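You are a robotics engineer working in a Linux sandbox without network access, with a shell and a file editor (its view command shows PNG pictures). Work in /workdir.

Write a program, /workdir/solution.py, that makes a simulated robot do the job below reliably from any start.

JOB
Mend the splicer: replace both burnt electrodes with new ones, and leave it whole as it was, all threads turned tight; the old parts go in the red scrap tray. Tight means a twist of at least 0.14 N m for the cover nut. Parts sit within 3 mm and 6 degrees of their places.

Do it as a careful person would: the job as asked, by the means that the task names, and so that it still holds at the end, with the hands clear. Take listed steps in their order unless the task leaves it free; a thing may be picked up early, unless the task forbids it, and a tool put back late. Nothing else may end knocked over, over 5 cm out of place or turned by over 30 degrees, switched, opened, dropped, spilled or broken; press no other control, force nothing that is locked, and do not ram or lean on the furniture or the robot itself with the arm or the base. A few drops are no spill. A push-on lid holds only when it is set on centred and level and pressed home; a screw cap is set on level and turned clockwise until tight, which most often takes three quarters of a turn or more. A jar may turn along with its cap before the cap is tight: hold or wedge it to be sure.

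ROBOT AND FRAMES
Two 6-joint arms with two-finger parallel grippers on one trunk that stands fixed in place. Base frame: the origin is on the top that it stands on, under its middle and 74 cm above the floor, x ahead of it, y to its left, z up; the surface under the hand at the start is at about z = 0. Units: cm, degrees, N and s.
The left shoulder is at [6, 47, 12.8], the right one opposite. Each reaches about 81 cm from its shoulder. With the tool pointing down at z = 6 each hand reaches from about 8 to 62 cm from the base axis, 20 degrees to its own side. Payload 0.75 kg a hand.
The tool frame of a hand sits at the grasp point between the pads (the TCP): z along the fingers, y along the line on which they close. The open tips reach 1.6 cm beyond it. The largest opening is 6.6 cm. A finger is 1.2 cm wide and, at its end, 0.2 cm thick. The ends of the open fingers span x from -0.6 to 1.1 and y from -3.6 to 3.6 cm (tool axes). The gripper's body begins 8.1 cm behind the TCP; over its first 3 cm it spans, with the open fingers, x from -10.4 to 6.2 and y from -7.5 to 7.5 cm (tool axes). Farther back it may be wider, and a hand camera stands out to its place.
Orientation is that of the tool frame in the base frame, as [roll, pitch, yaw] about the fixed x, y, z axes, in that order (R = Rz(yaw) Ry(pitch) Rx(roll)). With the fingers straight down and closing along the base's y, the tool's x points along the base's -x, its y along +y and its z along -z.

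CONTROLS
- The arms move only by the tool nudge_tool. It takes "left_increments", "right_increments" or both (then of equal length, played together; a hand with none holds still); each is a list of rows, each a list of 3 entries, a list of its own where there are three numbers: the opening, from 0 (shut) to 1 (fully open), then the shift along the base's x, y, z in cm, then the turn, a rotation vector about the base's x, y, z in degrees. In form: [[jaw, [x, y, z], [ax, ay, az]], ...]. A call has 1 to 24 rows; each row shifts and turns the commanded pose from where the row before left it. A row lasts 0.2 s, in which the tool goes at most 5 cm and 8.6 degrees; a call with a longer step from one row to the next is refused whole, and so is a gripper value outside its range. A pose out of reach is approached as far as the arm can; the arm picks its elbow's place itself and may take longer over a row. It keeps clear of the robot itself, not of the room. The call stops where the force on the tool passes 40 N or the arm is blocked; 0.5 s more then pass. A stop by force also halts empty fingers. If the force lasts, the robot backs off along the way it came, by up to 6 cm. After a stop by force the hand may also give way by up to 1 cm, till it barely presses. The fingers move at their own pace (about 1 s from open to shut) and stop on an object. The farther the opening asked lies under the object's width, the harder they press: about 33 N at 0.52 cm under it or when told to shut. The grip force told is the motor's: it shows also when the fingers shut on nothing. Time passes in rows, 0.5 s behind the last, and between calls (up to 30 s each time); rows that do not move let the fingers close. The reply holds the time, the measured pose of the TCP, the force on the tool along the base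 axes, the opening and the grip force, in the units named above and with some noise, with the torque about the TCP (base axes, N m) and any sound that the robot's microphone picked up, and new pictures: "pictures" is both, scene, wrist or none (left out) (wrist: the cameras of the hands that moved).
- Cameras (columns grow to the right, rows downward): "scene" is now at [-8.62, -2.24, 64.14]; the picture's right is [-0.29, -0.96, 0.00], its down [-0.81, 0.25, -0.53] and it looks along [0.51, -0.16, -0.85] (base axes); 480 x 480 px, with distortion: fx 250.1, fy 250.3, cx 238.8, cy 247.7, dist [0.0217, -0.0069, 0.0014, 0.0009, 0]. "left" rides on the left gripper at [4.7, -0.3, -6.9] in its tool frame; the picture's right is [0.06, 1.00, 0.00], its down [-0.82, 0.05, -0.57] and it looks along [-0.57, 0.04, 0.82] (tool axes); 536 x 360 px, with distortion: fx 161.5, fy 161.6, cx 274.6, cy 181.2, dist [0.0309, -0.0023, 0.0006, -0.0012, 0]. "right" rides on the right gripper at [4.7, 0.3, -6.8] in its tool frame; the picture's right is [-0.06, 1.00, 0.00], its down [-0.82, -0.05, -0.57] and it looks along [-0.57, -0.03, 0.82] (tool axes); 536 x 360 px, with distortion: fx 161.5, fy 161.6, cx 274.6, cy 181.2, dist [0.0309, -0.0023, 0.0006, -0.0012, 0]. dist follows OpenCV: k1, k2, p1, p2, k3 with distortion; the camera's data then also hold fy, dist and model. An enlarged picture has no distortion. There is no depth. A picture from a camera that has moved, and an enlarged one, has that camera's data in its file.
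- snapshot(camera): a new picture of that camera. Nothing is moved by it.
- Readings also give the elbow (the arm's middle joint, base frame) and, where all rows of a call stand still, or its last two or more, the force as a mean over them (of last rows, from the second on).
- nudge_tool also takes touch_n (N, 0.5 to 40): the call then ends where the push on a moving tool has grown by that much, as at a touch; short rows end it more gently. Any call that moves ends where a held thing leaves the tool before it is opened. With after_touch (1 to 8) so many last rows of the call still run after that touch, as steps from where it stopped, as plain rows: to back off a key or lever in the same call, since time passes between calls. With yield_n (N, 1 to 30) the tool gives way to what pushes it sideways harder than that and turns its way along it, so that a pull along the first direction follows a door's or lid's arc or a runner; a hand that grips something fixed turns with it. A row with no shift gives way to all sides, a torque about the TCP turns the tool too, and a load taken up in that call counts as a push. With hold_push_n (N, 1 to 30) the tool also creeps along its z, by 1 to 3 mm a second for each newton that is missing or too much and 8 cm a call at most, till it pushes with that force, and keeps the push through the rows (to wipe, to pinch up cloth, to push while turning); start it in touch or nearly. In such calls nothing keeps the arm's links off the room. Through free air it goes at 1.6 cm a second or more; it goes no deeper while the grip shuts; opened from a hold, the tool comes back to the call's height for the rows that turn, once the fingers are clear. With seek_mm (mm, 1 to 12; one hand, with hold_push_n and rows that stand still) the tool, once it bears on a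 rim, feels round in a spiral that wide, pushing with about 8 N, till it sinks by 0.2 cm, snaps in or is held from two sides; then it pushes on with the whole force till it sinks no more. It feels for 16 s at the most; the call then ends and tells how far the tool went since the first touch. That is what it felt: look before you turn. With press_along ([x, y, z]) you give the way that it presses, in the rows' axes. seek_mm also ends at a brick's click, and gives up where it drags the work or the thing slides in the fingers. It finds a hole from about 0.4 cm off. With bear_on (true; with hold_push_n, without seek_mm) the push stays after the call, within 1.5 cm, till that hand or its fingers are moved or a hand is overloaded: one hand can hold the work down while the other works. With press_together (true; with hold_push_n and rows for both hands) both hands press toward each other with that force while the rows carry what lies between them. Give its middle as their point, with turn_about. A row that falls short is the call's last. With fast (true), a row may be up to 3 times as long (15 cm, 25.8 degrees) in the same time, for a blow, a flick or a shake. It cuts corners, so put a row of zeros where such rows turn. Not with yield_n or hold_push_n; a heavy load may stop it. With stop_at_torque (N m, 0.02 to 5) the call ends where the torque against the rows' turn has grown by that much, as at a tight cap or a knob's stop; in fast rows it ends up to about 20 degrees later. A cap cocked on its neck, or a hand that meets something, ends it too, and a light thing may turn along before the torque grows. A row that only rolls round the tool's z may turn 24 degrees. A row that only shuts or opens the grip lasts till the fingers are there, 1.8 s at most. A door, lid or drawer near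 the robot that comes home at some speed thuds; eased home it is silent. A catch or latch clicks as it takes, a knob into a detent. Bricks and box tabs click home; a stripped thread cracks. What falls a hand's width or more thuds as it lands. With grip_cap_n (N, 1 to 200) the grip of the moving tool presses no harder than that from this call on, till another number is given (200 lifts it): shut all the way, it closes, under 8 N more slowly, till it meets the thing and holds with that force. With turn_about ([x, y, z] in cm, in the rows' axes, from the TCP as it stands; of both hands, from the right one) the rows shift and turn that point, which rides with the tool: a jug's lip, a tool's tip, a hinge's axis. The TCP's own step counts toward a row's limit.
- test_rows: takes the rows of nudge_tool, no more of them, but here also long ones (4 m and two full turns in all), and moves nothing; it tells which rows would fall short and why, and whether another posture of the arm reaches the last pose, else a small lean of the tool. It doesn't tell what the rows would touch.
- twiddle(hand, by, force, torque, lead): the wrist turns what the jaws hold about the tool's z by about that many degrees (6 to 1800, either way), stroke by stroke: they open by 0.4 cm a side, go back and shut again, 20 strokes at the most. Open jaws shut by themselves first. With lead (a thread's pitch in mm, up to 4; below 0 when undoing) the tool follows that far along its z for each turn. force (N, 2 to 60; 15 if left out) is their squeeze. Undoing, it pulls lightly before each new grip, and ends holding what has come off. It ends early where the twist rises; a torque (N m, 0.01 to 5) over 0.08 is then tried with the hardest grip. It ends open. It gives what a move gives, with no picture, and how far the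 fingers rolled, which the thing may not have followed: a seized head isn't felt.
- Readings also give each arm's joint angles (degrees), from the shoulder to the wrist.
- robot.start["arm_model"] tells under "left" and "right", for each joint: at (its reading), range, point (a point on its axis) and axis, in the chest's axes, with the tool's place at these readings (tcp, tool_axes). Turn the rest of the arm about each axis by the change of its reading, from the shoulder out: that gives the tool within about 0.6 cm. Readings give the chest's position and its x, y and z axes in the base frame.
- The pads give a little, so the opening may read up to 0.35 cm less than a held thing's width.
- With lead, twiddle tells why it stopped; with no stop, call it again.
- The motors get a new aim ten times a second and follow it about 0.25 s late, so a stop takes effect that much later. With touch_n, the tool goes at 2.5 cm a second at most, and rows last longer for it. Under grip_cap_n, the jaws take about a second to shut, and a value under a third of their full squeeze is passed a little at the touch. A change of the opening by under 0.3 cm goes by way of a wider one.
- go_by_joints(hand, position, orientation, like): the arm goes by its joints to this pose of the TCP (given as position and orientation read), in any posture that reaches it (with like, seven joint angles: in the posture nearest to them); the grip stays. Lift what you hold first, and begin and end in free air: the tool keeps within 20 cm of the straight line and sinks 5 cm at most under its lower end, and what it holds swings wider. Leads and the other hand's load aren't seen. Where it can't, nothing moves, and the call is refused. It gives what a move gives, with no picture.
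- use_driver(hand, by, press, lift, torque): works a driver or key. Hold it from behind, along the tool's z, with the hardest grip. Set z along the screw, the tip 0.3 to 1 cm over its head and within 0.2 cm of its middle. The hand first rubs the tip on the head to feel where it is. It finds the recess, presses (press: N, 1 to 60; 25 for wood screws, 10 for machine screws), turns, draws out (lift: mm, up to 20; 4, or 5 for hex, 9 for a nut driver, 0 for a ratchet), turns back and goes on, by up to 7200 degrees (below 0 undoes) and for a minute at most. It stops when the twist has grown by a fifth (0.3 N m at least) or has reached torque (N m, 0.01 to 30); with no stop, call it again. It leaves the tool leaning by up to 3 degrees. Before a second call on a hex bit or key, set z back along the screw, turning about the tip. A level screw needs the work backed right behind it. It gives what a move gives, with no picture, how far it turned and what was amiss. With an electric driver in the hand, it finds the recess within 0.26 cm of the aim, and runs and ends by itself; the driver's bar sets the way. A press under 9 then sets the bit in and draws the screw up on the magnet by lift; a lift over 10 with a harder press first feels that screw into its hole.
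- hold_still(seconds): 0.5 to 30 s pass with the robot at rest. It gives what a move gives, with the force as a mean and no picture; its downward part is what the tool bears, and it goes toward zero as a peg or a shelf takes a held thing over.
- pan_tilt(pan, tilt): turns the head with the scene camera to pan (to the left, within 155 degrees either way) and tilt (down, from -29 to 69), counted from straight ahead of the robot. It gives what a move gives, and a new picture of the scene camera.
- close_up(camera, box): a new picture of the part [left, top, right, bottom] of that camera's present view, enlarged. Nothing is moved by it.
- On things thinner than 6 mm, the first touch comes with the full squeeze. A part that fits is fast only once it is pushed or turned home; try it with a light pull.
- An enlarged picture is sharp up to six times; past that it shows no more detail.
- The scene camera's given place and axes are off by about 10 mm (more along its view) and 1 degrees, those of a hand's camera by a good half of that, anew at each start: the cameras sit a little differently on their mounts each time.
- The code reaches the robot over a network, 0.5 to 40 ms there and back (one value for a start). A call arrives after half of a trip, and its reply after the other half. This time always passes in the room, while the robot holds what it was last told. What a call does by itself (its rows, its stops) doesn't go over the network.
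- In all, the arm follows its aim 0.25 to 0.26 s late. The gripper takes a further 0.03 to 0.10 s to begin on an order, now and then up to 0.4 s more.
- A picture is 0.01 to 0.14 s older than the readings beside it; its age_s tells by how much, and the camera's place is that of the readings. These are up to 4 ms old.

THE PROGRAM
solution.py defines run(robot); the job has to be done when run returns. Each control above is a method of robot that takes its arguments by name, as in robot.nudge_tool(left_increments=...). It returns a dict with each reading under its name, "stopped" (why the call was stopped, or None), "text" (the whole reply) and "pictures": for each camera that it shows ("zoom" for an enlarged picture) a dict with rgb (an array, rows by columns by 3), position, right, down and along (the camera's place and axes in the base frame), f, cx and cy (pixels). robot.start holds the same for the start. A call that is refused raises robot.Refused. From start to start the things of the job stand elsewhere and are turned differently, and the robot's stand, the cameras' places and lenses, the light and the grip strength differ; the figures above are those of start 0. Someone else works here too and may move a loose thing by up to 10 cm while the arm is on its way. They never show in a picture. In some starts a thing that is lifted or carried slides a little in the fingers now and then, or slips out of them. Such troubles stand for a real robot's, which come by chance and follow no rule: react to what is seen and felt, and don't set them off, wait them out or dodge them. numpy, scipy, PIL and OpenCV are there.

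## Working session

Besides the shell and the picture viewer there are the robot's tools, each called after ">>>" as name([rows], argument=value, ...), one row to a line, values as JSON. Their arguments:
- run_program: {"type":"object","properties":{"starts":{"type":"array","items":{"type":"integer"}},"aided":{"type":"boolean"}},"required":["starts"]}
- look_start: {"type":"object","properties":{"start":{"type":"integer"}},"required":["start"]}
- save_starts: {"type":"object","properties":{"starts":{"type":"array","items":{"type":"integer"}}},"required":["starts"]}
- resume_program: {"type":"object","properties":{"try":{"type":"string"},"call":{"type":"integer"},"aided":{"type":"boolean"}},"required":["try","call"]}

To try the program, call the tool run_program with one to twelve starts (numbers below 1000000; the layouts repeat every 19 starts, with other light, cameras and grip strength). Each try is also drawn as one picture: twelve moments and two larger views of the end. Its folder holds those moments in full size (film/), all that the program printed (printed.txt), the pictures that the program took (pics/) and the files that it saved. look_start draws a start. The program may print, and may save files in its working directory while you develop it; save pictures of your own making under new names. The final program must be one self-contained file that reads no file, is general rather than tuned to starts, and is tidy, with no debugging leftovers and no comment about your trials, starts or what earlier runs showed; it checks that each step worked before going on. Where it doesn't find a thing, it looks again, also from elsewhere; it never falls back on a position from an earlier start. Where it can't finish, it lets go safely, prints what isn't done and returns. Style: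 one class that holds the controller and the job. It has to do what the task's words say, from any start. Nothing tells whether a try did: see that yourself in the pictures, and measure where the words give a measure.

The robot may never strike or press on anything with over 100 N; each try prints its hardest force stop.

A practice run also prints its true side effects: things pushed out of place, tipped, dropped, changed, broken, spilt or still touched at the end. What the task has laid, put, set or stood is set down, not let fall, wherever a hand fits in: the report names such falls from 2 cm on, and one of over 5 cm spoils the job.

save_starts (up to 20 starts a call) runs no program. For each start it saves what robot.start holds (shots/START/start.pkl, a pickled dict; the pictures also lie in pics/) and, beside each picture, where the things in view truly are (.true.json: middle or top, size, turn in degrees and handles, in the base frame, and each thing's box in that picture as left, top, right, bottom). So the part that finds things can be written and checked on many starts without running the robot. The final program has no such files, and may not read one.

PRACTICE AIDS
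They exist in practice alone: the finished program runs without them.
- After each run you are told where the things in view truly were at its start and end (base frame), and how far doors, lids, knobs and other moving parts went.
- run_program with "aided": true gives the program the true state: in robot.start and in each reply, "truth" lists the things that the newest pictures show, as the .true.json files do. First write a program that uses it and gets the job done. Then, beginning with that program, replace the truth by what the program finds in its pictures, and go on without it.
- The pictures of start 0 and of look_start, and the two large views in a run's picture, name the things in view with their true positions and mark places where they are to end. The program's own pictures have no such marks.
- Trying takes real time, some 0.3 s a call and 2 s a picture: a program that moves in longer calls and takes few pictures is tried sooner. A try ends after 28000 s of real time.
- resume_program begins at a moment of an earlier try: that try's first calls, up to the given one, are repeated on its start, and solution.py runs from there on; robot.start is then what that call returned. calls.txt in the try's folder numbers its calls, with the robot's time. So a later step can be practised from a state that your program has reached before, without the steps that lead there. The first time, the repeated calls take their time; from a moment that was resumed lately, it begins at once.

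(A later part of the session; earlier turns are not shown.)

```bash
cd /workdir && sed -n 1,470p src/d_job.py
```

```text
# ---------------------------------------------------------------- the controller and the job

HOVER, NEAR = 5.0, 1.6
LOST, ROUGH, FINE = (2.0, 1.5, 4.0, 5.0), (1.0, 0.4, 0.8, 4.0), (0.2, 0.2, 0.7, 1.5)
FALLEN = (0.5, 0.5, 8.0, 8.0)
CONFIRMED = 0.5
TRIES = 14
EMPTY, KNURL = 0.5, 1.85  # the least openings at which the fingers hold anything, and a nut by its head
TIGHT = 0.14
WIGGLE = ((0, 0), (1, 0), (-1, 0), (0, 1), (0, -1), (2, 0), (-2, 0), (0, 2), (0, -2))
NO_LOAD = np.zeros((0, 3))
DECK_GRID = np.dstack(np.broadcast_arrays(*np.ogrid[-10:10:0.1, -10:10:0.1], 0.8))
Setback = RuntimeError  # raised where a step did not work out


class SplicerRepair:
    def __init__(self, robot):
        self.robot = robot
        self.snapped = True
        self.arms = [make_arm('left', 1, robot.start), make_arm('right', -1, robot.start)]
        self.absorb(robot.start)
        for arm in self.arms:
            self.synchronise(arm)
        self.splicer, self.tray, self.holder, self.leaflet = make_splicer(), make_tray(), make_holder(), make_leaflet()
        self.hood, self.bridge = make_hood(), make_bridge()
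        sides = (('first', 1), ('second', -1))
        self.nuts = [make_nut(f'{which} cover nut', side) for which, side in sides]
        self.covers = [make_cover(f'{which} electrode cover', side) for which, side in sides]
        self.burnt = [make_electrode(f'{which} burnt electrode', side, BROWN, SOOT) for which, side in sides]
        self.new = [make_electrode(f'{which} new electrode', side, WHITE, WHITE) for which, side in sides]
        fitted = [self.hood, self.bridge, *self.nuts, *self.covers, *self.burnt]
        for item in fitted:
            item.on, item.T = self.splicer, item.seat
        self.things = [self.leaflet, self.splicer, self.tray, self.holder, *self.new, *fitted]
        self.mast = make_mast()
        self.head = self.table = self.deck = None
        self.head_error = np.zeros(3)

    # ------------------------------------------------------------ moving an arm

    def listen(self, reply):
        """Notes whether the hood was last heard to snap in or to pop off."""
        heard = str(reply.get('heard'))
        if 'snap' in heard or 'pop' in heard:
            self.snapped = heard.rfind('snap') > heard.rfind('pop')
        return reply

    def absorb(self, reply):
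        for arm in self.arms:
            R = Rot.from_euler('xyz', reply[arm.name + '_orientation'], degrees=True).as_matrix()
            read = pose(reply[arm.name + '_position'], R)
            arm.q, arm.T = inverse(arm, read), leaned(arm, read)
            arm.width, arm.twist = reply[arm.name + '_gripper_width'], reply[arm.name + '_torque'][2]
            arm.force = np.array(reply[arm.name + '_ft_force'])
        return self.listen(reply)

    def synchronise(self, arm):
        """Gives the arm an absolute aim at the place where it rests, so that the aim is known from here on."""
        aim = arm.q + dead_band(arm, arm.q)[0]
        T = forward(arm, aim)[0]
        try:
            self.absorb(self.robot.go_by_joints(
                hand=arm.name, position=T[:3, 3].tolist(),
                orientation=Rot.from_matrix(T[:3, :3]).as_euler('xyz', degrees=True).tolist(),
                like=np.insert(np.degrees(arm.q) * arm.signs, 2, 0).tolist()))
            arm.aim = aim
        except self.robot.Refused:
            arm.aim = arm.q

    def send(self, arm, aims, **options):
        """Sends the arm through these aims (joint angles). False if a twist stopped it, as was asked for."""
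        rows, due = as_rows(arm, aims), forward(arm, arm.aim)[0][:3, 3]
        for chunk in (rows[first:first + 24] for first in range(0, len(rows), 24)):
            reply = self.absorb(self.robot.nudge_tool(**{arm.name + '_increments': chunk}, **options))
            due = due + np.sum([shift for _, shift, _ in chunk], 0)
            if reply['stopped'] or np.linalg.norm(arm.T[:3, 3] - due) > 4:
                self.synchronise(arm)
                if 'stop_at_torque' in options and 'torque' in str(reply['stopped']):
                    return False
                raise Setback(f'the {arm.name} arm was stopped: {reply["stopped"] or "it fell short"}')
        arm.aim = aims[-1]
        return True

    def follow(self, arm, path, gain=0.45):
        """Moves through these joint angles, with each joint's aim a dead band ahead of it. The true aim drifts from
        the one that is reckoned, so this share of what is missing at the end is put down to that."""
        path = np.vstack([arm.q, path])
        sides = np.sign(np.diff(path, axis=0)) * (np.ptp(path, axis=0) > np.radians(0.04))
        bands = [dead_band(arm, q) for q in path]
        self.send(arm, [q + middle + side * half
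                        for q, (middle, half), side in zip(path, bands, np.vstack([0.8 * sides[0], sides]))])
        if np.linalg.norm(forward(arm, path[-1])[0][:3, 3] - arm.T[:3, 3]) > 1.2:
            self.synchronise(arm)
            raise Setback(f'the {arm.name} hand did not get to where it was sent')
        arm.aim = arm.aim - gain * (path[-1] - arm.q)

    def line(self, arm, goal, step=1.5, gain=0.45):
        d = gap(arm.T, goal)
        n = int(max(np.linalg.norm(d[:3]) / step, np.degrees(np.linalg.norm(d[3:])) / 6)) + 1
        path = solve(arm, blend(arm.T, goal, np.arange(1, n + 1) / n))
        if not (np.abs(path - LIMITS.mean(0)) < np.ptp(LIMITS, axis=0) / 2 + np.radians(2)).all():
            raise Setback(f'a place is out of the {arm.name} arm\'s reach')
        self.follow(arm, path, gain)

    def relax(self, arm):
        """Sets each joint's aim to the middle of its dead band, where it neither pushes nor creeps."""
        self.send(arm, [arm.q + dead_band(arm, arm.q)[0]])

    def roll(self, arm, angle, rate=22.0, **options):
        """Turns the hand alone to this angle of its last joint, by rate degrees a row."""
        goal = np.r_[arm.aim[:5], np.radians(angle)]
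        n = int(np.degrees(abs(goal[5] - arm.aim[5])) / rate) + 1
        return self.send(arm, np.linspace(arm.aim, goal, n + 1)[1:], **options)

    def settle(self, arm, goal, point=TIPS, within=0.07, height=0.13):
        """Brings a point that rides with the tool to where it lies when the tool is at the goal."""
        for attempt in range(12):
            error = apply(goal, point) - apply(arm.T, point)
            turned = np.degrees(np.linalg.norm(gap(arm.T, goal)[3:]))
            if max(np.hypot(*error[:2]) / within, abs(error[2]) / height, turned / 0.8) < 1 + max(attempt - 4, 0) / 4:
                return
            self.line(arm, goal)
        raise Setback(f'the {arm.name} hand does not come to its place')

    def lower(self, arm, goal, step=0.4):
        """Goes to the goal in short stages; how far short of it the tool meets something. A tool that lags behind
        but feels nothing is given a push, since its joints may merely stick."""
        start, way, forces = arm.T, goal[:3, 3] - arm.T[:3, 3], []
        n = int(np.linalg.norm(way) / step) + 1
        way /= np.linalg.norm(way)
        for stage in blend(start, goal, np.arange(1, n + 1) / n):
            self.line(arm, stage, 0.25, 0.25)
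            forces.append(-arm.force @ way)
            reached, felt = arm.T[:3, 3], forces[-1] - forces[0]
            lags = (stage[:3, 3] - reached) @ way > 0.25
            if felt > (5 if lags else 14):
                break
            if lags:
                self.line(arm, pose(0.3 * way) @ stage, 0.25, 0)
                if (arm.T[:3, 3] - reached) @ way < 0.12:
                    break
                reached = arm.T[:3, 3]
        self.relax(arm)
        return (goal[:3, 3] - reached) @ way

    def open(self, arm, width):
        if abs(arm.jaw * FULL_OPENING - width) > 0.01:
            arm.jaw = width / FULL_OPENING
            self.send(arm, [arm.aim])

    def shut(self, arm, item, grasp):
        self.relax(arm)
        arm.jaw = 0.0
        self.send(arm, [arm.aim], grip_cap_n=item.squeeze)
        if abs(arm.width + 0.09 - grasp.width) > grasp.slack:
            raise Setback(f'the fingers did not get hold of the {item.name}')

    # ------------------------------------------------------------ planning

    def load_of(self, arm):
        return next((item for item in self.things if item.on is arm), None)

    def known(self):
        return [item for item in self.things if item.T is not None and (item.on is None or item.on.T is not None)]

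    def seated(self, item):
        """Whether a part sits on its guides in the splicer, and does not merely lie on the deck."""
        return item.on is self.splicer and apart(item.T, item.seat) < 0.45 and upright(item.T) \
            and item.T[2, 3] < item.seat[2, 3] + item.entry + 0.3

    def fallen(self, item):
        return not self.seated(item) if item.on is self.splicer else not upright(where(item))

    def detail(self, *spared):
        """The solids of the splicer and of what is on it."""
        return [s for item in self.known() if self.splicer in (item, item.on) and item not in spared
                for s in placed(item.model, where(item))]

    def obstacles(self, *spared):
        """The solids to keep clear of. Sparing the splicer spares what sits in it."""
        return self.mast + [s for item in self.known() if item not in spared and item.on not in self.arms
                            and not (item.on is self.splicer and item.on in spared)
                            for s in placed(item.bulk, where(item))]

    def cost(self, arm, T, width, load, solids):
        """How awkward and how cramped these tool poses are, and the way down to them; infinite where they fail."""
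        cost = strain(arm, T)
        able = np.isfinite(cost)
        if able.any():
            room = np.minimum(*(clearance(arm, solve(arm, backed(T[able], height)), width, load, solids)
                                for height in (0, HOVER)))
            cost[able] += np.where(room > 0, (3 - room).clip(0) ** 2, np.inf)
        return cost

    def paths(self, arm, end):
        """Joint paths to these joint angles that keep clear of all things: the low and roomy ones first."""
        item, solids, found = self.load_of(arm), self.obstacles(), []
        load = apply(item.T, wireframe(item.bulk, 2.0)) if item else NO_LOAD
        for height, most in product((0, 14, 18, 22, 26, 30, 34), (60, 44, 32)):
            path = joint_path([arm.q, *raised(arm, arm.q, height, most), *raised(arm, end, height, most)[::-1], end])
            room = clearance(arm, path, arm.width, load, solids)
            if room.min() > min(room[0], room[-1], 0.3) - 0.3:
                found.append((((4 - room).clip(0) ** 2).sum() + 0.05 * len(path) + 0.05 * height, path))
                found.sort(key=lambda entry: entry[0])
            if room.min() > min(room[0], room[-1], 4) - 0.1:
                yield found.pop(0)[1]
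        yield from (path for _, path in found)

    def route(self, arm, goal, onward=0.0):
        """A joint path to the goal on which the arm also keeps clear of the robot itself, and from whose end it can
        go onward along its fingers; None if there is none."""
        end, beyond = solve(arm, goal), solve(arm, backed(goal, -onward))
        for path in self.paths(arm, end) if reachable(end) else ():
            aims = np.vstack([path[np.linspace(0, len(path) - 1, 16).astype(int)[1:]], beyond])
            verdict = self.robot.test_rows(**{arm.name + '_increments': as_rows(arm, aims, (50, 120, 120))})['text']
            if 'fall short' not in verdict:
                return path
            if 'no clear posture' in verdict:
                break
        return None

    def go(self, arm, goal):
        path = self.route(arm, goal)
        if path is None:
            raise Setback(f'there is no free way for the {arm.name} arm')
        self.follow(arm, path[1:])

    def make_way(self, arm=None):
        """Takes all other arms to their homes."""
        for other in self.arms:
            if other is not arm and not at_home(other):
                self.go(other, other.home)

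    def travel(self, arm, goal):
        self.make_way(arm)
        self.go(arm, goal)

    def can_approach(self, arm, goal):
        self.make_way(arm)
        return self.route(arm, backed(goal, HOVER), HOVER + 0.3) is not None

    def places(self, item, carrier):
        """Where a part may be put, in the frame of what carries it: its seat, the tray's floor or the free mat."""
        if carrier is self.splicer:
            return item.seat[None]
        if carrier is self.tray:
            x, y, yaw = np.transpose(list(product(np.linspace(-3, 3, 5), (-1.3, 0, 1.3), range(0, 360, 30))))
            places = at(x, y, carrier.floor, yaw)
            corners = places[:, :2, :3] @ item.corners.T + places[:, :2, 3:]
            return places[(np.abs(corners).max(2) < (4.4, 3.0)).all(1)]
        spots = self.table.places[::3, ::3][self.table.room[::3, ::3] > item.radius + 2.5]
        spots = spots[distance(spots + [0, 0, 0.2], self.obstacles(item)) > item.radius + 2]
        x, y, _ = np.repeat(spots, 4, 0).T
        return at(x, y, 0, np.tile([0, 90, 180, 270], len(spots)))

    def put_costs(self, arm, item, grasp, carrier, places):
        T = where(carrier) @ places @ grasp.held
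        cost = self.cost(arm, T, grasp.opening, apply(inv(grasp.held), wireframe(item.bulk, 2.0)),
                         self.obstacles(item, carrier))
        if carrier is None:
            reach, _ = polar(arm, T[:, :3, 3])
            room = distance(places[:, :3, 3] * [1, 1, 0] + [0, 0, 0.2], self.obstacles(item)) - item.radius
            cost += ((26 - reach).clip(0) / 3) ** 2 + (5 - room).clip(0) ** 2
            cost += np.linalg.norm(T[:, :2, 3] - self.splicer.T[:2, 3], axis=1) / 15
        return cost

    def picks(self, item, grasps):
        """The arms and grasps by which a part can be taken up, or is held, each with its cost."""
        if item.on in self.arms:
            return [(0.0, item.on, grasp(inv(item.T), item.on.width, min(item.on.width + 1.3, FULL_OPENING)))]
        if not grasps:
            return []
        T, solids = where(item) @ np.array([grasp.T for grasp in grasps]), self.obstacles(item, item.on)
        opening = max(grasp.opening for grasp in grasps)
        return [(cost + grasp.cost, arm, grasp) for arm in self.arms
                for cost, grasp in zip(self.cost(arm, T, opening, NO_LOAD, solids), grasps) if cost < np.inf]

    def carries(self, item, grasps, carrier, places, onward=0.0):
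        """The ways to take a part to one of the places with one of the grasps."""
        picks = self.picks(item, grasps)
        if carrier is self.splicer:
            options = [(cost, arm, grasp, np.eye(4)) for cost, arm, grasp in picks if fits_in(item, grasp.held)]
        else:
            options = [(cost + extra, arm, grasp, stance) for cost, arm, grasp in picks
                       for extra, stance in stances(item, grasp.held)]
        ways = []
        for cost, arm, grasp, stance in sorted(options, key=lambda option: option[0])[:30]:
            costs = cost + onward + self.put_costs(arm, item, grasp, carrier, places @ stance)
            if np.min(costs, initial=np.inf) < np.inf:
                ways.append(NS(cost=costs.min(), arm=arm, grasp=grasp, carrier=carrier,
                               place=places[costs.argmin()] @ stance))
        return sorted(ways, key=lambda way: way.cost)

    def ways(self, item, carrier):
        """The ways to take a part to its goal, or to a spot on the mat from which it can get there; best first."""
        grasps, places = [] if self.fallen(item) else item.grasps, self.places(item, carrier)
        ways = self.carries(item, grasps, carrier, places)
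        yield from (way for way in ways if way.cost < 10)
        ways = [way for way in ways if way.cost >= 10]
        spots = self.places(item, None)
        onward = np.zeros(len(spots)) if carrier is None else np.min([
            self.put_costs(arm, item, grasp, None, spots) + self.put_costs(arm, item, grasp, carrier, places).min()
            + grasp.cost for arm in self.arms for grasp in item.grasps], axis=0)
        if item.on not in self.arms and not self.seated(item):
            grasps = grasps + makeshifts(item, self.detail(item) if item.on is self.splicer else [])
        ways += self.carries(item, grasps, None, spots[onward < np.inf], onward[onward < np.inf] + 2)
        yield from sorted(ways, key=lambda way: way.cost)

    def plan(self, item, carrier):
        for way in self.ways(item, carrier):
            if (item.on is way.arm or self.can_approach(way.arm, where(item) @ way.grasp.T)) and (
                    self.can_approach(way.arm, where(way.carrier) @ way.place @ way.grasp.held)):
                return way
        raise Setback(f'there is no way to take the {item.name} to its place')

    # ------------------------------------------------------------ looking

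    def look(self, arm, point=None, zoom=2.0):
        """An enlarged picture round a point, from a hand's camera or (arm None) from the head's."""
        lens = arm.lens if arm else self.head
        if arm:
            lens.T = arm.T @ arm.eye
        half = lens.size / 2 / zoom
        middle = np.clip(pixels(lens, apply(arm.T, (0.3, 0, 6)) if point is None else point), half, lens.size - half)
        reply = self.listen(self.robot.close_up(camera=arm.name if arm else 'scene',
                                                box=np.r_[middle - half, middle + half].astype(int).tolist()))
        view = make_view(reply['pictures']['zoom'])
        view.T = lens.T
        if arm:
            view.fingers = placed(fingers(arm.width), arm.T)
        return view

    def setting(self, view, item, T, riders=()):
        """The solids near a thing at this pose, but for those of its riders, and the colour behind them."""
        others = [s for other in self.known() if other not in (item, self.tray, self.leaflet, *riders)
                  and apart(where(other), T) < other.radius + item.radius + 4
                  for s in placed(other.model, where(other))]
        return others + view.fingers, RED if self.carrier_at(item, T[:3, 3]) is self.tray else MAT

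    def match(self, view, item, prior, spread, loose=None):
        """Fits a thing along with all that sits on it, but for the part that may be loose."""
        riders = [other for other in self.things if other.on is item and other is not loose]
        model = item.model + [s for other in riders for s in placed(other.model, other.T)]
        return fit(view, model, prior, spread, item.cue.patch, *self.setting(view, item, prior, riders))

    def track(self, view, item, spread, loose=None):
        """Updates a thing's pose from a picture; False if the picture does not confirm it."""
        result = self.match(view, item, where(item), spread, loose)
        if result.quality > CONFIRMED:
            item.T = inv(where(item.on)) @ result.T
        return result.quality > CONFIRMED

    def carrier_at(self, item, place):
        """What a part at this place rests on; None for the table."""
        if item.seat is not None and place[2] > DECK_HEIGHT - 2:
            return self.splicer
        for carrier in (self.holder, self.tray):
            if carrier.T is not None and item.radius < 3 and \
                    distance(np.array([*place[:2], carrier.T[2, 3] + 0.3]), placed(carrier.bulk, carrier.T)) < 0:
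                return carrier
        return None

    def on_table(self, view, item, cue, centre, half):
        """The places on the table over which a picture may show a thing's patch, the likeliest first."""
        places = blobs(view, cue, np.array([*centre[:2], cue.patch[2] - item.corners[:, 2].min()]), half)
        cells = np.round(places[:, :2] - self.table.places[0, 0, :2]).astype(int).clip(0, len(self.table.top) - 1)
        places = places[self.table.top[cells[:, 0], cells[:, 1]]]
        screens = [(other.bulk, inv(view.T) @ other.T) for other in (self.leaflet, self.splicer)
                   if other is not item and other.T is not None]
        depth = apply(inv(view.T), places)[:, 2]
        return places[cast(screens, rays(view, pixels(view, places)))[0] > depth + 2] * [1, 1, 0]

    def chart_deck(self, item):
        """The deck as the head's camera sees it, redrawn on a grid that rides with the splicer; the cells in which
        the part shows; and the camera's place in the splicer's frame."""
        self.make_way()
        view = self.look(None, self.splicer.T[:3, 3], 4.5)
        view.T = inv(self.match(view, self.splicer, self.splicer.T, ROUGH).T) @ view.T
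        uv = pixels(view, DECK_GRID)
        own = [(item.model, inv(view.T) @ item.T)] if item.on is self.splicer else []
        return NS(chart=sample(features(cv2.GaussianBlur(view.rgb, (0, 0), 1.0)), uv), eye=view.T[:3, 3],
                  shown=np.isfinite(cast(own, rays(view, uv).reshape(-1, 3))[0]).reshape(uv.shape[:2]))

    def leads(self, item):
        """Where a part may have come to lie in the splicer's frame: where the deck has changed since the part's move
        began, and in its seat."""
        now, known = self.chart_deck(item), placed(self.detail(item), inv(self.splicer.T))
        changed = (differences(self.deck.chart, now.chart) / 0.2).clip(0, 1)
        changed[cv2.dilate(np.uint8(self.deck.shown), np.ones((7, 7))) > 0] = 0
        places = []
        for cell in DECK_GRID[peaks(cv2.GaussianBlur(changed, (0, 0), 5), 15, 0.25)][:4]:
            feet = cell + np.outer(np.arange(5, -1, -0.2), now.eye - cell) / now.eye[2] - [0, 0, item.cue.patch[2] / 2]
            places += list(feet[distance(feet, known) < 0][:1])
        return places + [apply(item.seat, item.cue.patch * [1, 1, 0])]

    def candidates(self, view, item, cue, centre, half, leads):
        """The places round the centre at which a thing may stand, the likeliest first."""
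        places = self.on_table(view, item, cue, centre, half)
        if item.T is not None:
            last = apply(where(item), cue.patch)
            last[2] = apply(where(item), item.corners)[:, 2].min() if item.on is self.splicer else 0.0
            ranks = np.r_[np.arange(len(places)), 1.5] + np.r_[np.linalg.norm(places - last, axis=1).clip(0, 14), 0]
            places = np.vstack([places, last])[np.argsort(ranks)]
        places = np.vstack([*(apply(self.splicer.T, lead) for lead in leads), places[:14]])
        if item in self.new and self.holder.T is not None:
            grid = list(product(np.linspace(-3.6, 3.6, 7), np.linspace(-3, 3, 6), [0]))
            places = np.vstack([places, apply(self.holder.T, grid)])
        return places[np.linalg.norm(places[:, :2] - centre[:2], axis=1) < half]

    def taken(self, item, place):
        """Whether another part is known to be at this place; in the splicer only one of the same kind counts."""
        return any(other is not item and other.seat is not None and item.seat is not None
                   and (other.on is not self.splicer or other.cue.size == item.cue.size)
                   and np.linalg.norm(place - where(other)[:3, 3]) < 1.3 for other in self.known())

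    def credible(self, view, item, result):
        """Whether a fit shows the thing itself, and not something else that is known."""
        if result.quality < (0.76 if item in self.new + self.burnt else 0.6) or self.taken(item, result.T[:3, 3]):
            return False
        if item.seat is None or self.carrier_at(item, result.T[:3, 3]) in (self.holder, self.splicer):
            return True
        return novelty(view, item.model, result.T, *self.setting(view, item, result.T)) > 0.35

    def guesses(self, item, cue, place):
        """The poses in which a thing may lie at a place. It stands upright at the start, and in its seat."""
        carrier = self.carrier_at(item, place)
        floor = carrier.T[2, 3] + carrier.floor if carrier in (self.holder, self.tray) else place[2]
        in_seat = carrier is self.splicer and np.allclose(place, apply(carrier.T @ item.seat, cue.patch * [1, 1, 0]))
        for rest in item.rests[:1 if item.T is None or in_seat else None]:
            stance, span = standing(item, rest), item.turns if rest[2, 2] > 0.99 else 360
            patch = cue.patch if rest[2, 2] > 0.99 else apply(stance, item.corners).mean(0)
            last = carrier.T @ item.seat if in_seat else np.eye(4) if item.T is None else where(item)
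            for yaw in sorted(np.arange(-span / 2, span / 2, 30), key=abs) or [0]:
                yield at(*place[:2], floor, yaw + heading(last)) @ at(*-patch[:2]) @ stance

    def find(self, arm, item, centre, half, leads=(), spread=(0.4, 0.3, 0.8, 12.0)):
        """Searches round the centre for a thing, with a hand's camera or the head's; False if it is not seen."""
        wide, view, found = self.look(arm, centre, 1.0), None, []
        cue = self.hood.cue if self.hood.on is item else item.cue
        if arm and leads:
            self.track(wide, self.splicer, ROUGH, item)
        for place in self.candidates(wide, item, cue, centre, half, leads):
            if self.taken(item, place):
                continue
            if view is None or np.abs(pixels(view, place) / view.size - 0.5).max() > 0.18:
                width = wide.f * item.radius / np.linalg.norm(place - wide.T[:3, 3])
                view = self.look(arm, place, np.clip(wide.size[1] / (3.5 * width), 1.0, 2.5 if arm else 6.0))
            doubts = (0.6, 0.6, 14.0, 12.0) if place[2] > 5 else (spread[0] + cue.size / 12, *spread[1:])
            results = [self.match(view, item, prior, doubts) for prior in self.guesses(item, cue, place)]
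            found += [result for result in results if self.credible(view, item, result)]
            if any(result.quality > 0.85 and result.support > 12 for result in found):
                break
        if found:
            T = max(found, key=evidence).T
            item.on = self.carrier_at(item, T[:3, 3])
            item.T = inv(where(item.on)) @ T
        return bool(found)

    def vantage(self, arm, point, side=None):
        """A pose in free air from which a hand's camera sees the point, at best from this side; None if there is
        none."""
        back, yaw = (grid.ravel() for grid in np.meshgrid([4, 9, 14, 20, 27], np.arange(0, 360, 20)))
        T = tips(point[0] - back * np.cos(np.radians(yaw)), point[1] - back * np.sin(np.radians(yaw)),
                 point[2] + 3 + back / 4, yaw)
        cost = self.cost(arm, T, FULL_OPENING, NO_LOAD, self.obstacles()) + back / 2
        cost += 0 if side is None else 4 * np.cos(np.radians(yaw - side))
        return backed(T[cost.argmin()], HOVER) if cost.min() < np.inf else None

    def peer(self, point, side=None):
        """Takes the nearest hand that can get there to a vantage over the point; that arm, or None."""
```

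```bash
cd /workdir && sed -n 471,914p src/d_job.py
```

```text
        for arm in sorted(self.arms, key=lambda arm: polar(arm, point)[0]):
            goal = self.vantage(arm, point, side)
            self.make_way(arm)
            if goal is not None and self.route(arm, goal) is not None:
                self.open(arm, FULL_OPENING)
                self.go(arm, goal)
                return arm
        return None

    def search(self, item):
        """Looks for a thing with the head's camera, and then with the hands' from one place after another."""
        self.make_way()
        leads = self.leads(item) if item.seat is not None and self.deck else []
        if self.find(None, item, self.table.middle, 75, leads) and item.on is not self.splicer \
                and not self.fallen(item):
            return
        last = self.table.middle if item.T is None else where(item)[:3, 3]
        points = self.table.places[10::20, 10::20][self.table.top[10::20, 10::20]]
        points = sorted(points, key=lambda point: np.linalg.norm(point - last))[:10]
        close = [] if item.T is None else [(last + [0, 0, 1], side) for side in (None, 0, 120, 240)]
        for point, side in close + [(point + [0, 0, 12], None) for point in points]:
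            arm = self.peer(point, side)
            if arm and self.find(arm, item, point, 18, leads):
                return
        raise Setback(f'the {item.name} is nowhere to be seen')

    def survey(self, things):
        """Charts the table with the head's camera, and notes where it shows these things."""
        self.make_way()
        self.head = make_view(self.listen(self.robot.pan_tilt(pan=0, tilt=69))['pictures']['scene'])
        self.head.T[:3, 3] -= self.head_error
        view = self.look(None, np.zeros(3), 1.0)
        mat, places = chart(view, mat_mask(view), np.array([10.0, 0.0, 0.0]), 70, 1.0)
        top = hull_of(mat > 0.5)
        self.table = NS(places=places, top=top, middle=places[top].mean(0),
                        room=cv2.distanceTransform(np.uint8(mat > 0.3), cv2.DIST_L2, 5))
        self.leaflet.T = silhouette_fit(view, self.leaflet.model, paper_mask(view, places[top]),
                                        places[::8, ::8][top[::8, ::8]])
        for item in things:
            self.find(None, item, *((self.table.middle, 75) if item.T is None else (where(item)[:3, 3], 14)))

    def observe(self, arm, item, spread):
        """Updates the pose of a thing before the hand, and of what it sits on. If it is not where it was, the hand's
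        camera searches round that place. Returns the picture."""
        view = self.look(arm)
        root = self.splicer if self.seated(item) else item
        for other in (self.tray, self.holder, self.splicer):
            if spread is ROUGH and other is not root and other.T is not None and apart(other.T, where(item)) < 10:
                self.track(view, other, ROUGH, item)
        loose = None if spread is ROUGH or item is self.hood else item
        if not self.track(view, root, FALLEN if self.fallen(root) else spread, loose) \
                and not (spread is ROUGH and self.find(arm, root, where(root)[:3, 3], 13)):
            raise Setback(f'the {root.name} is not where it was')
        if root is self.splicer:
            self.level(arm, view)
        if root is not item and not self.track(view, item, (0.25, 0.2, 1.5, 3.0)):
            raise Setback(f'the {item.name} is not seen in the splicer')
        return view

    def level(self, arm, view):
        """Corrects the hand's lean by the splicer's tilt as this view showed it, since the splicer stands level."""
        change = np.cross(self.splicer.T[:3, 2], [0, 0, 1])
        correction = pose(arm.T[:3, 3], turn(change)) @ pose(-arm.T[:3, 3])
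        arm.lean = arm.lean + about(2, -polar(arm, arm.T[:3, 3])[1]) @ change
        arm.T, view.T, self.splicer.T = correction @ arm.T, correction @ view.T, correction @ self.splicer.T
        view.fingers = placed(fingers(arm.width), arm.T)

    def calibrate_eye(self, arm):
        """Finds where a hand's camera truly sits, by the fingers in its picture."""
        for width in (4.4, 3.0, 5.4):
            self.open(arm, width)
            view = self.look(arm, apply(arm.T, TIPS), 2.6)
            view.T = arm.eye
            rough = max((fit(view, fingers(width), pose(depth * view.T[:3, 2]), (0.45, 0.45, 0.4, 0.4), TIPS, [], GREY)
                         for depth in (-1.5, 0, 1.5)), key=merit)
            result = fit(view, fingers(width), pose(apply(rough.T, TIPS) - TIPS), (0.2, 0.2, 0.4, 0.4), TIPS, [], GREY)
            if result.quality > 0.75:
                arm.eye = inv(result.T) @ arm.eye
                return
        raise Setback(f'the {arm.name} camera does not show its fingers')

    def calibrate_lean(self, arm):
        """Finds how a hand truly leans, by a look at the splicer, if it can get near that."""
        top = apply(self.splicer.T, self.hood.cue.patch)
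        goal = self.vantage(arm, top - [0, 0, 1.5])
        if goal is None:
            return
        self.open(arm, FULL_OPENING)
        self.travel(arm, goal)
        if not self.find(arm, self.splicer, top, 14, spread=LOST):
            raise Setback(f'the {arm.name} camera does not show the splicer')
        for spread in ((0.5, 0.5, 3.0, 2.0), (0.3, 0.3, 1.5, 1.0)):
            view = self.look(arm, apply(self.splicer.T, (0, 0, 2)), 1.5)
            self.track(view, self.splicer, spread)
            self.level(arm, view)

    # ------------------------------------------------------------ picking and putting

    def pick(self, way, item):
        """Takes a part up; False if it has moved so far that another way may be better."""
        arm, grasp, before = way.arm, way.grasp, where(item)
        self.open(arm, grasp.opening)
        self.travel(arm, backed(before @ grasp.T, HOVER))
        self.observe(arm, item, ROUGH)
        if apart(before, where(item)) > 2.5 or np.degrees(np.linalg.norm(gap(before, where(item))[3:])) > 14:
            return False
        self.line(arm, backed(steadied(item, where(item)) @ grasp.T, NEAR))
        self.observe(arm, item, FINE)
        lying, seated = steadied(item, where(item)), self.seated(item)
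        self.settle(arm, backed(lying @ grasp.T, NEAR - 0.3), within=0.12, height=0.3)
        short = self.lower(arm, lying @ grasp.T, 0.5)
        if short > 0.45:
            raise Setback(f'the fingers met something on their way to the {item.name}')
        if seated and item in self.nuts:
            self.unscrew(arm, item)
            item.T = pose(apply(inv(arm.T), where(item)[:3, 3]), inv(grasp.T)[:3, :3])
        else:
            self.settle(arm, backed(lying @ grasp.T, short if short > 0.2 else 0), within=0.1)
            self.shut(arm, item, grasp)
            item.T = inv(arm.T) @ lying @ grasp.T @ inv(grasp.held)
        rise, item.on = item.entry + 0.3 if item.on is self.splicer else 0.0, arm
        self.snapped &= item is not self.hood
        if rise:
            self.line(arm, at(z=rise) @ arm.T, 0.3)
        self.line(arm, backed(arm.T, HOVER - rise), 0.8)
        self.check_grip(arm, item)
        return True

    def check_grip(self, arm, item, least=EMPTY):
        if arm.width < least:
            raise Setback(f'the {item.name} slid out of the fingers')

    def check_hold(self, arm, view, item):
        """Updates how a part lies in the fingers, where it may have slid or swung round; False if it has swung."""
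        self.check_grip(arm, item)
        before = where(item)
        found = [self.match(view, item, before, (0.2, 0.25, 2.0 if item.turns else 0.7, 2.0))]
        if found[0].quality < 0.88:
            for swing, slide in product((0, -20, 20, -45, 45, -70, 70, -90, 90), (0, -0.5, 0.5)):
                change = moved(np.eye(4), TIPS - [0, 0, 0.3], np.array([0, 0, slide, 0, np.radians(swing), 0]))
                found.append(self.match(view, item, arm.T @ change @ item.T, (0.3, 0.3, 8.0, 6.0) if swing else (
                    0.3, 0.3, 2.0 if item.turns else 0.7, 6.0)))
                found[-1].doubt += 55 if swing else 8
        best = max(found, key=evidence)
        if best.quality < CONFIRMED:
            raise Setback(f'the {item.name} is not seen in the fingers')
        item.T = inv(arm.T) @ best.T
        return angle(before[2, :3], best.T[2, :3]) < 6

    def put(self, way, item):
        """Sets a part down and lets go of it; False if it is not yet as it should be."""
        arm, carrier = way.arm, way.carrier

        def above(height):
            return at(z=height) @ where(carrier) @ way.place @ inv(item.T)

        if not (self.seat if carrier is self.splicer else self.set_down)(way, item, above):
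            return False
        self.open(arm, min(max(way.grasp.opening, arm.width + 1.0), FULL_OPENING))
        self.line(arm, backed(arm.T, NEAR), 0.5)
        if carrier is self.splicer and item is not self.hood:
            self.observe(arm, item, FINE)
        self.line(arm, backed(arm.T, HOVER - NEAR))
        if carrier is not self.splicer:
            if not upright(way.place):
                self.find(arm, item, where(item)[:3, 3], 5)
            self.observe(arm, item, ROUGH)
            return item.on is carrier
        off = gap(item.seat, item.T)
        return self.snapped if item is self.hood else np.hypot(*off[:2]) < 0.26 and abs(off[2]) < 0.22 and (
            not item.turns or np.degrees(np.linalg.norm(off[3:])) < 4.5)

    def set_down(self, way, item, above):
        """Lowers a part till it bears on the mat or the tray's floor; False if the way has to be planned anew."""
        arm, carrier = way.arm, way.carrier
        self.travel(arm, backed(above(0), HOVER))
        before = where(carrier)
        view = self.observe(arm, carrier, ROUGH) if carrier else self.look(arm)
        if not self.check_hold(arm, view, item) or apart(before, where(carrier)) > 2.5:
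            return False
        if carrier:
            carrier.T = levelled(carrier.T)
            self.line(arm, above(3.0))
        self.line(arm, above(1.2))
        short = self.lower(arm, above(-1.2))
        self.check_grip(arm, item)
        if not 0.1 < short < 2.2:
            raise Setback(f'the {item.name} did not come to rest at the right height')
        item.on, item.T = carrier, inv(where(carrier)) @ steadied(item, where(item))
        return True

    def seat(self, way, item, above):
        """Fits a part into its seat; False if the way has to be planned anew."""
        arm = way.arm
        self.travel(arm, above(4.5))
        before = self.splicer.T
        if item in self.nuts:
            self.roll(arm, self.sweep(arm, item)[0])
            way.place = at(*item.seat[:3, 3], heading(inv(self.splicer.T) @ where(item)))
        view = self.look(arm) if item is self.hood else self.observe(arm, self.splicer, ROUGH)
        if not self.check_hold(arm, view, item) or apart(before, self.splicer.T) > 2.5:
            return False
        self.line(arm, above(item.entry + 0.6))
        view = self.look(arm)
        if not self.check_hold(arm, view, item):
            self.line(arm, backed(arm.T, 3.0))
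            return False
        if item is not self.hood and not self.track(view, self.splicer, FINE):
            raise Setback('the splicer is not where it was')
        (self.screw_on if item in self.nuts else self.slide_in)(arm, item, above)
        item.on, item.T = self.splicer, item.seat
        return True

    def touch_down(self, arm, item, above, rest):
        """Lowers a part onto its seat; how far above the height of its rest it meets something."""
        self.settle(arm, above(item.entry + 0.3), item.T[:3, 3], 0.06, 0.2)
        short = self.lower(arm, above(rest - 0.7), 0.32) - 0.7
        self.check_grip(arm, item)
        return short

    def slide_in(self, arm, item, above):
        """Lowers a part into its guides, and feels about if it comes to bear on their rim."""
        short = self.touch_down(arm, item, above, 0.0)
        for x, y in WIGGLE[1:]:
            if short < 0.17 or item is self.hood and short < 0.5:
                break
            self.line(arm, pose(self.splicer.T[:3, :3] @ [0.12 * x, 0.12 * y, 0]) @ above(short - 0.25), 0.1, 0)
            if gap(above(short), arm.T)[2] < -0.1:
                self.lower(arm, above(-0.7), 0.32)
            short = gap(above(0), arm.T)[2]
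        if item is self.hood and short < 0.6:
            self.press_home(arm)
        elif -0.5 < short < 0.17:
            self.relax(arm)
        else:
            raise Setback(f'the {item.name} does not go into its seat')

    def press_home(self, arm):
        """Presses the hood down, and feels about until it snaps in. The push stays on while the fingers let go."""
        rest = arm.T
        for x, y in WIGGLE:
            self.line(arm, pose(self.splicer.T[:3, :3] @ [0.2 * x, 0.2 * y, -0.9]) @ rest, 0.3, 0)
            if self.snapped:
                return

    def sight_deck(self, way):
        """Measures the splicer from where the hand will set the hood on it, since the hood will hide it then."""
        self.open(way.arm, FULL_OPENING)
        for spread, height in ((ROUGH, HOVER), (FINE, 0.0)):
            self.travel(way.arm, backed(self.splicer.T @ way.place @ way.grasp.T, height + NEAR))
            self.observe(way.arm, self.splicer, spread)

    # ------------------------------------------------------------ the nuts

    def sweep(self, arm, nut):
        """The angles between which the hand can roll freely where it is."""
        angles = np.arange(-150, 151, 15)
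        q = np.c_[np.tile(arm.q[:5], (len(angles), 1)), np.radians(angles)]
        free = clearance(arm, q, nut.grasps[0].opening, NO_LOAD, self.obstacles(self.splicer)) > 0
        now = np.degrees(arm.q[5])
        return (max([-150, *(angles[~free & (angles < now)] + 15)]), min([150, *(angles[~free & (angles > now)] - 15)]))

    def regrip(self, arm, nut, roll):
        """Lets go of a nut, rolls the hand to this angle and grips the nut again, right on its axis."""
        grasp = nut.grasps[0]
        self.relax(arm)
        self.open(arm, grasp.opening)
        self.roll(arm, roll)
        self.observe(arm, self.splicer, FINE)
        axis = apply(self.splicer.T, nut.T[:3, 3])
        self.settle(arm, at(*axis, heading(arm.T) + 180) @ grasp.T, (0, 0, TIPS[2]))
        self.shut(arm, nut, grasp)

    def comes_off(self, arm):
        """Pulls lightly at what the hand holds; how far that lifts it, or 0 if it is fast."""
        self.relax(arm)
        height, reach = arm.T[2, 3], polar(arm, arm.T[:3, 3])[0]
        self.follow(arm, [arm.q - [0, 0.45 / reach, 0, 0, 0, 0]], 0)
        return arm.T[2, 3] - height if arm.T[2, 3] > height + 0.15 else 0.0

    def unscrew(self, arm, nut):
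        """Turns a nut until a light pull lifts it."""
        (low, high), (x, y, down) = self.sweep(arm, nut), nut.seat[:3, 3]
        nut.T = at(x, y, np.clip(nut.T[2, 3], down, down + THREAD_LENGTH))
        for _ in range(3600 // max(high - low, 60)):
            self.regrip(arm, nut, high)
            self.roll(arm, low)
            self.check_grip(arm, nut, KNURL)
            nut.T = at(x, y, min(nut.T[2, 3] + THREAD_PITCH * (high - low) / 360, down + THREAD_LENGTH))
            if nut.T[2, 3] > down + 0.7 * THREAD_LENGTH and (lifted := self.comes_off(arm)):
                nut.T = at(z=lifted) @ nut.T
                return
        raise Setback(f'the {nut.name} does not come off')

    def screw_on(self, arm, nut, above):
        """Sets a nut on its stud and tightens it. Where on the camera's line of sight the nut is held shows only as
        it touches the stud."""
        for _ in range(3):
            short = self.touch_down(arm, nut, above, THREAD_LENGTH)
            if abs(short) < 0.2:
                return self.tighten(arm, nut)
            sight = apply(nut.T, nut.cue.patch) - arm.eye[:3, 3]
            nut.T = pose(sight * short / sight[2]) @ nut.T
            self.line(arm, at(z=0.6) @ arm.T, 0.3)
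        raise Setback(f'the {nut.name} does not meet its stud')

    def tighten(self, arm, nut):
        """Turns a nut down until it is tight. The fingers let go of it only once its thread is felt to hold; if they
        slide round it before it is clearly tight, they take a new grip."""
        (low, high), (x, y, down) = self.sweep(arm, nut), nut.seat[:3, 3]
        turned, idle, borne, stalled = 0.0, [], [], False
        self.follow(arm, [arm.q + np.radians([0, 0.15, 0, 0, 0, 0])], 0)
        while turned < 3000 and len(borne) < 4 and max(borne, default=0) < TIGHT + 0.025:
            if stalled or np.degrees(arm.q[5]) > high - 5:
                if nut.on is arm and self.comes_off(arm):
                    raise Setback(f'the {nut.name} does not catch its thread')
                nut.on, nut.T = self.splicer, at(x, y, down + max(THREAD_LENGTH - THREAD_PITCH * turned / 360, 0))
                self.regrip(arm, nut, low)
            start, friction = np.degrees(arm.q[5]), np.clip(np.median(idle or [0.05]), 0.02, 0.08)
            if not stalled and self.roll(arm, min(start + 150, high), 6.5, stop_at_torque=0.1) \
                    and arm.twist < friction + 0.06:
                idle.append(arm.twist)
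            elif stalled := (twist := self.snug(arm) - friction) > 0.08:
                borne.append(twist)
            turned += np.degrees(arm.q[5]) - start
            self.check_grip(arm, nut, KNURL)
        self.relax(arm)
        nut.on, nut.T = self.splicer, at(x, y, down + max(THREAD_LENGTH - THREAD_PITCH * turned / 360, 0))
        if max(borne, default=0) < TIGHT or nut.T[2, 3] > down + 0.2 * THREAD_LENGTH:
            raise Setback(f'the {nut.name} jams or does not get tight')

    def snug(self, arm):
        """Turns on in small steps, until the twist is ample or the fingers must be sliding; the highest twist."""
        twists = [0.0, arm.twist]
        while len(twists) < 14 and np.mean(twists[-2:]) < TIGHT + 0.09 and arm.aim[5] < LIMITS[1, 5]:
            self.roll(arm, np.degrees(arm.aim[5]) + 2.5)
            twists = sorted([*twists, arm.twist])
        return np.mean(twists[-2:])

    # ------------------------------------------------------------ the job

    def recover(self, item):
        """Draws the hands back after a setback and finds everything on the table anew."""
        for arm in self.arms:
            if item.on is arm and arm.width < EMPTY:
                item.on, item.T = None, levelled(where(item), 0.0)
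            if not at_home(arm):
                if item.on is not arm and arm.jaw == 0:
                    self.open(arm, min(arm.width + 1.2, FULL_OPENING))
                if reachable(solve(arm, backed(arm.T, HOVER))):
                    self.line(arm, backed(arm.T, HOVER), 0.8)
        self.survey([other for other in self.known() if other.on in (None, self.holder)
                     and other not in (item, self.leaflet)])
        if item.on not in self.arms:
            self.search(item)

    def move(self, item, carrier):
        """Takes a part into the splicer, into the tray or (carrier None) onto the mat. After a setback a part that
        is still held is first put on the mat, for a new grip."""
        trouble, effort, self.deck = None, 0, None
        while effort < TRIES:
            try:
                effort += 1
                self.deck = self.deck or self.chart_deck(item)
                if trouble:
                    effort += 3
                    self.recover(item)
                    effort -= 3
                way = self.plan(item, None if trouble and item.on in self.arms else carrier)
                trouble = None
                if item is self.hood and way.carrier is self.splicer and item.on not in (way.arm, self.splicer):
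                    self.sight_deck(way)
                if (item.on is way.arm or self.pick(way, item)) and self.put(way, item) and way.carrier is carrier:
                    return
            except Setback as setback:
                trouble = setback
        raise trouble or Setback(f'the {item.name} does not stay in its place')

    def insist(self, step):
        """Takes a step that moves no part, and after a setback takes it anew."""
        for _ in range(3):
            with suppress(Setback):
                return step()
            with suppress(Setback):
                self.recover(self.splicer)
        step()

    def prepare(self):
        """Clears the head's view, and calibrates the cameras and the hands."""
        for arm in self.arms:
            home = solve(arm, arm.home)
            self.follow(arm, joint_path([arm.q, np.r_[arm.q[0], home[1:5], arm.q[5]], home])[1:])
            self.calibrate_eye(arm)
        self.survey([])
        self.search(self.splicer)
        seen = self.splicer.T
        for arm in sorted(self.arms, key=lambda arm: -polar(arm, seen[:3, 3])[0]):
            self.calibrate_lean(arm)
        error = (seen - self.splicer.T)[:3, 3] * [1, 1, 0]
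        self.head_error = error if np.linalg.norm(error) < 4 else np.zeros(3)
        self.survey([self.holder])
        for item in (self.tray, *self.new):
            self.search(item)

    def orient(self):
        """Finds out which way round the splicer stands, now that its inside shows."""
        view = self.look(self.peer(apply(self.splicer.T, (0, 0, 3))), self.splicer.T[:3, 3], 1.5)
        fits = [self.match(view, self.splicer, self.splicer.T @ at(yaw=yaw), ROUGH) for yaw in (0, 180)]
        best = max(fits, key=merit)
        if best.quality < 0.78:
            raise Setback('the inside of the splicer is not seen')
        self.splicer.T, self.hood.seat = best.T, at(yaw=0 if best is fits[0] else 180)

    def steps(self):
        stages = [('take off', [self.hood], None), ('take off', [self.bridge, *self.nuts, *self.covers], None),
                  ('scrap', self.burnt, self.tray), ('fit', self.new, self.splicer),
                  ('put back', [*self.covers, *self.nuts, self.bridge, self.hood], self.splicer)]
        steps = [(f'{verb} the {item.name}', partial(self.move, item, carrier))
                 for verb, items, carrier in stages for item in items]
        return [('find the things', partial(self.insist, self.prepare)), steps[0],
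                ('look into the splicer', partial(self.insist, self.orient)), *steps[1:]]

    def leave(self):
        """Sets down what a hand still holds and takes the hands home."""
        for arm in self.arms:
            with suppress(Setback, self.robot.Refused):
                if self.load_of(arm):
                    self.move(self.load_of(arm), None)
        with suppress(Setback, self.robot.Refused):
            self.make_way()

    def run(self):
        steps = self.steps()
        try:
            while steps:
                steps[0][1]()
                steps.pop(0)
        except (Setback, self.robot.Refused) as trouble:
            print(f'Stopped: {trouble}. Not done: {", ".join(name for name, _ in steps)}.')
        self.leave()


def run(robot):
    SplicerRepair(robot).run()
```

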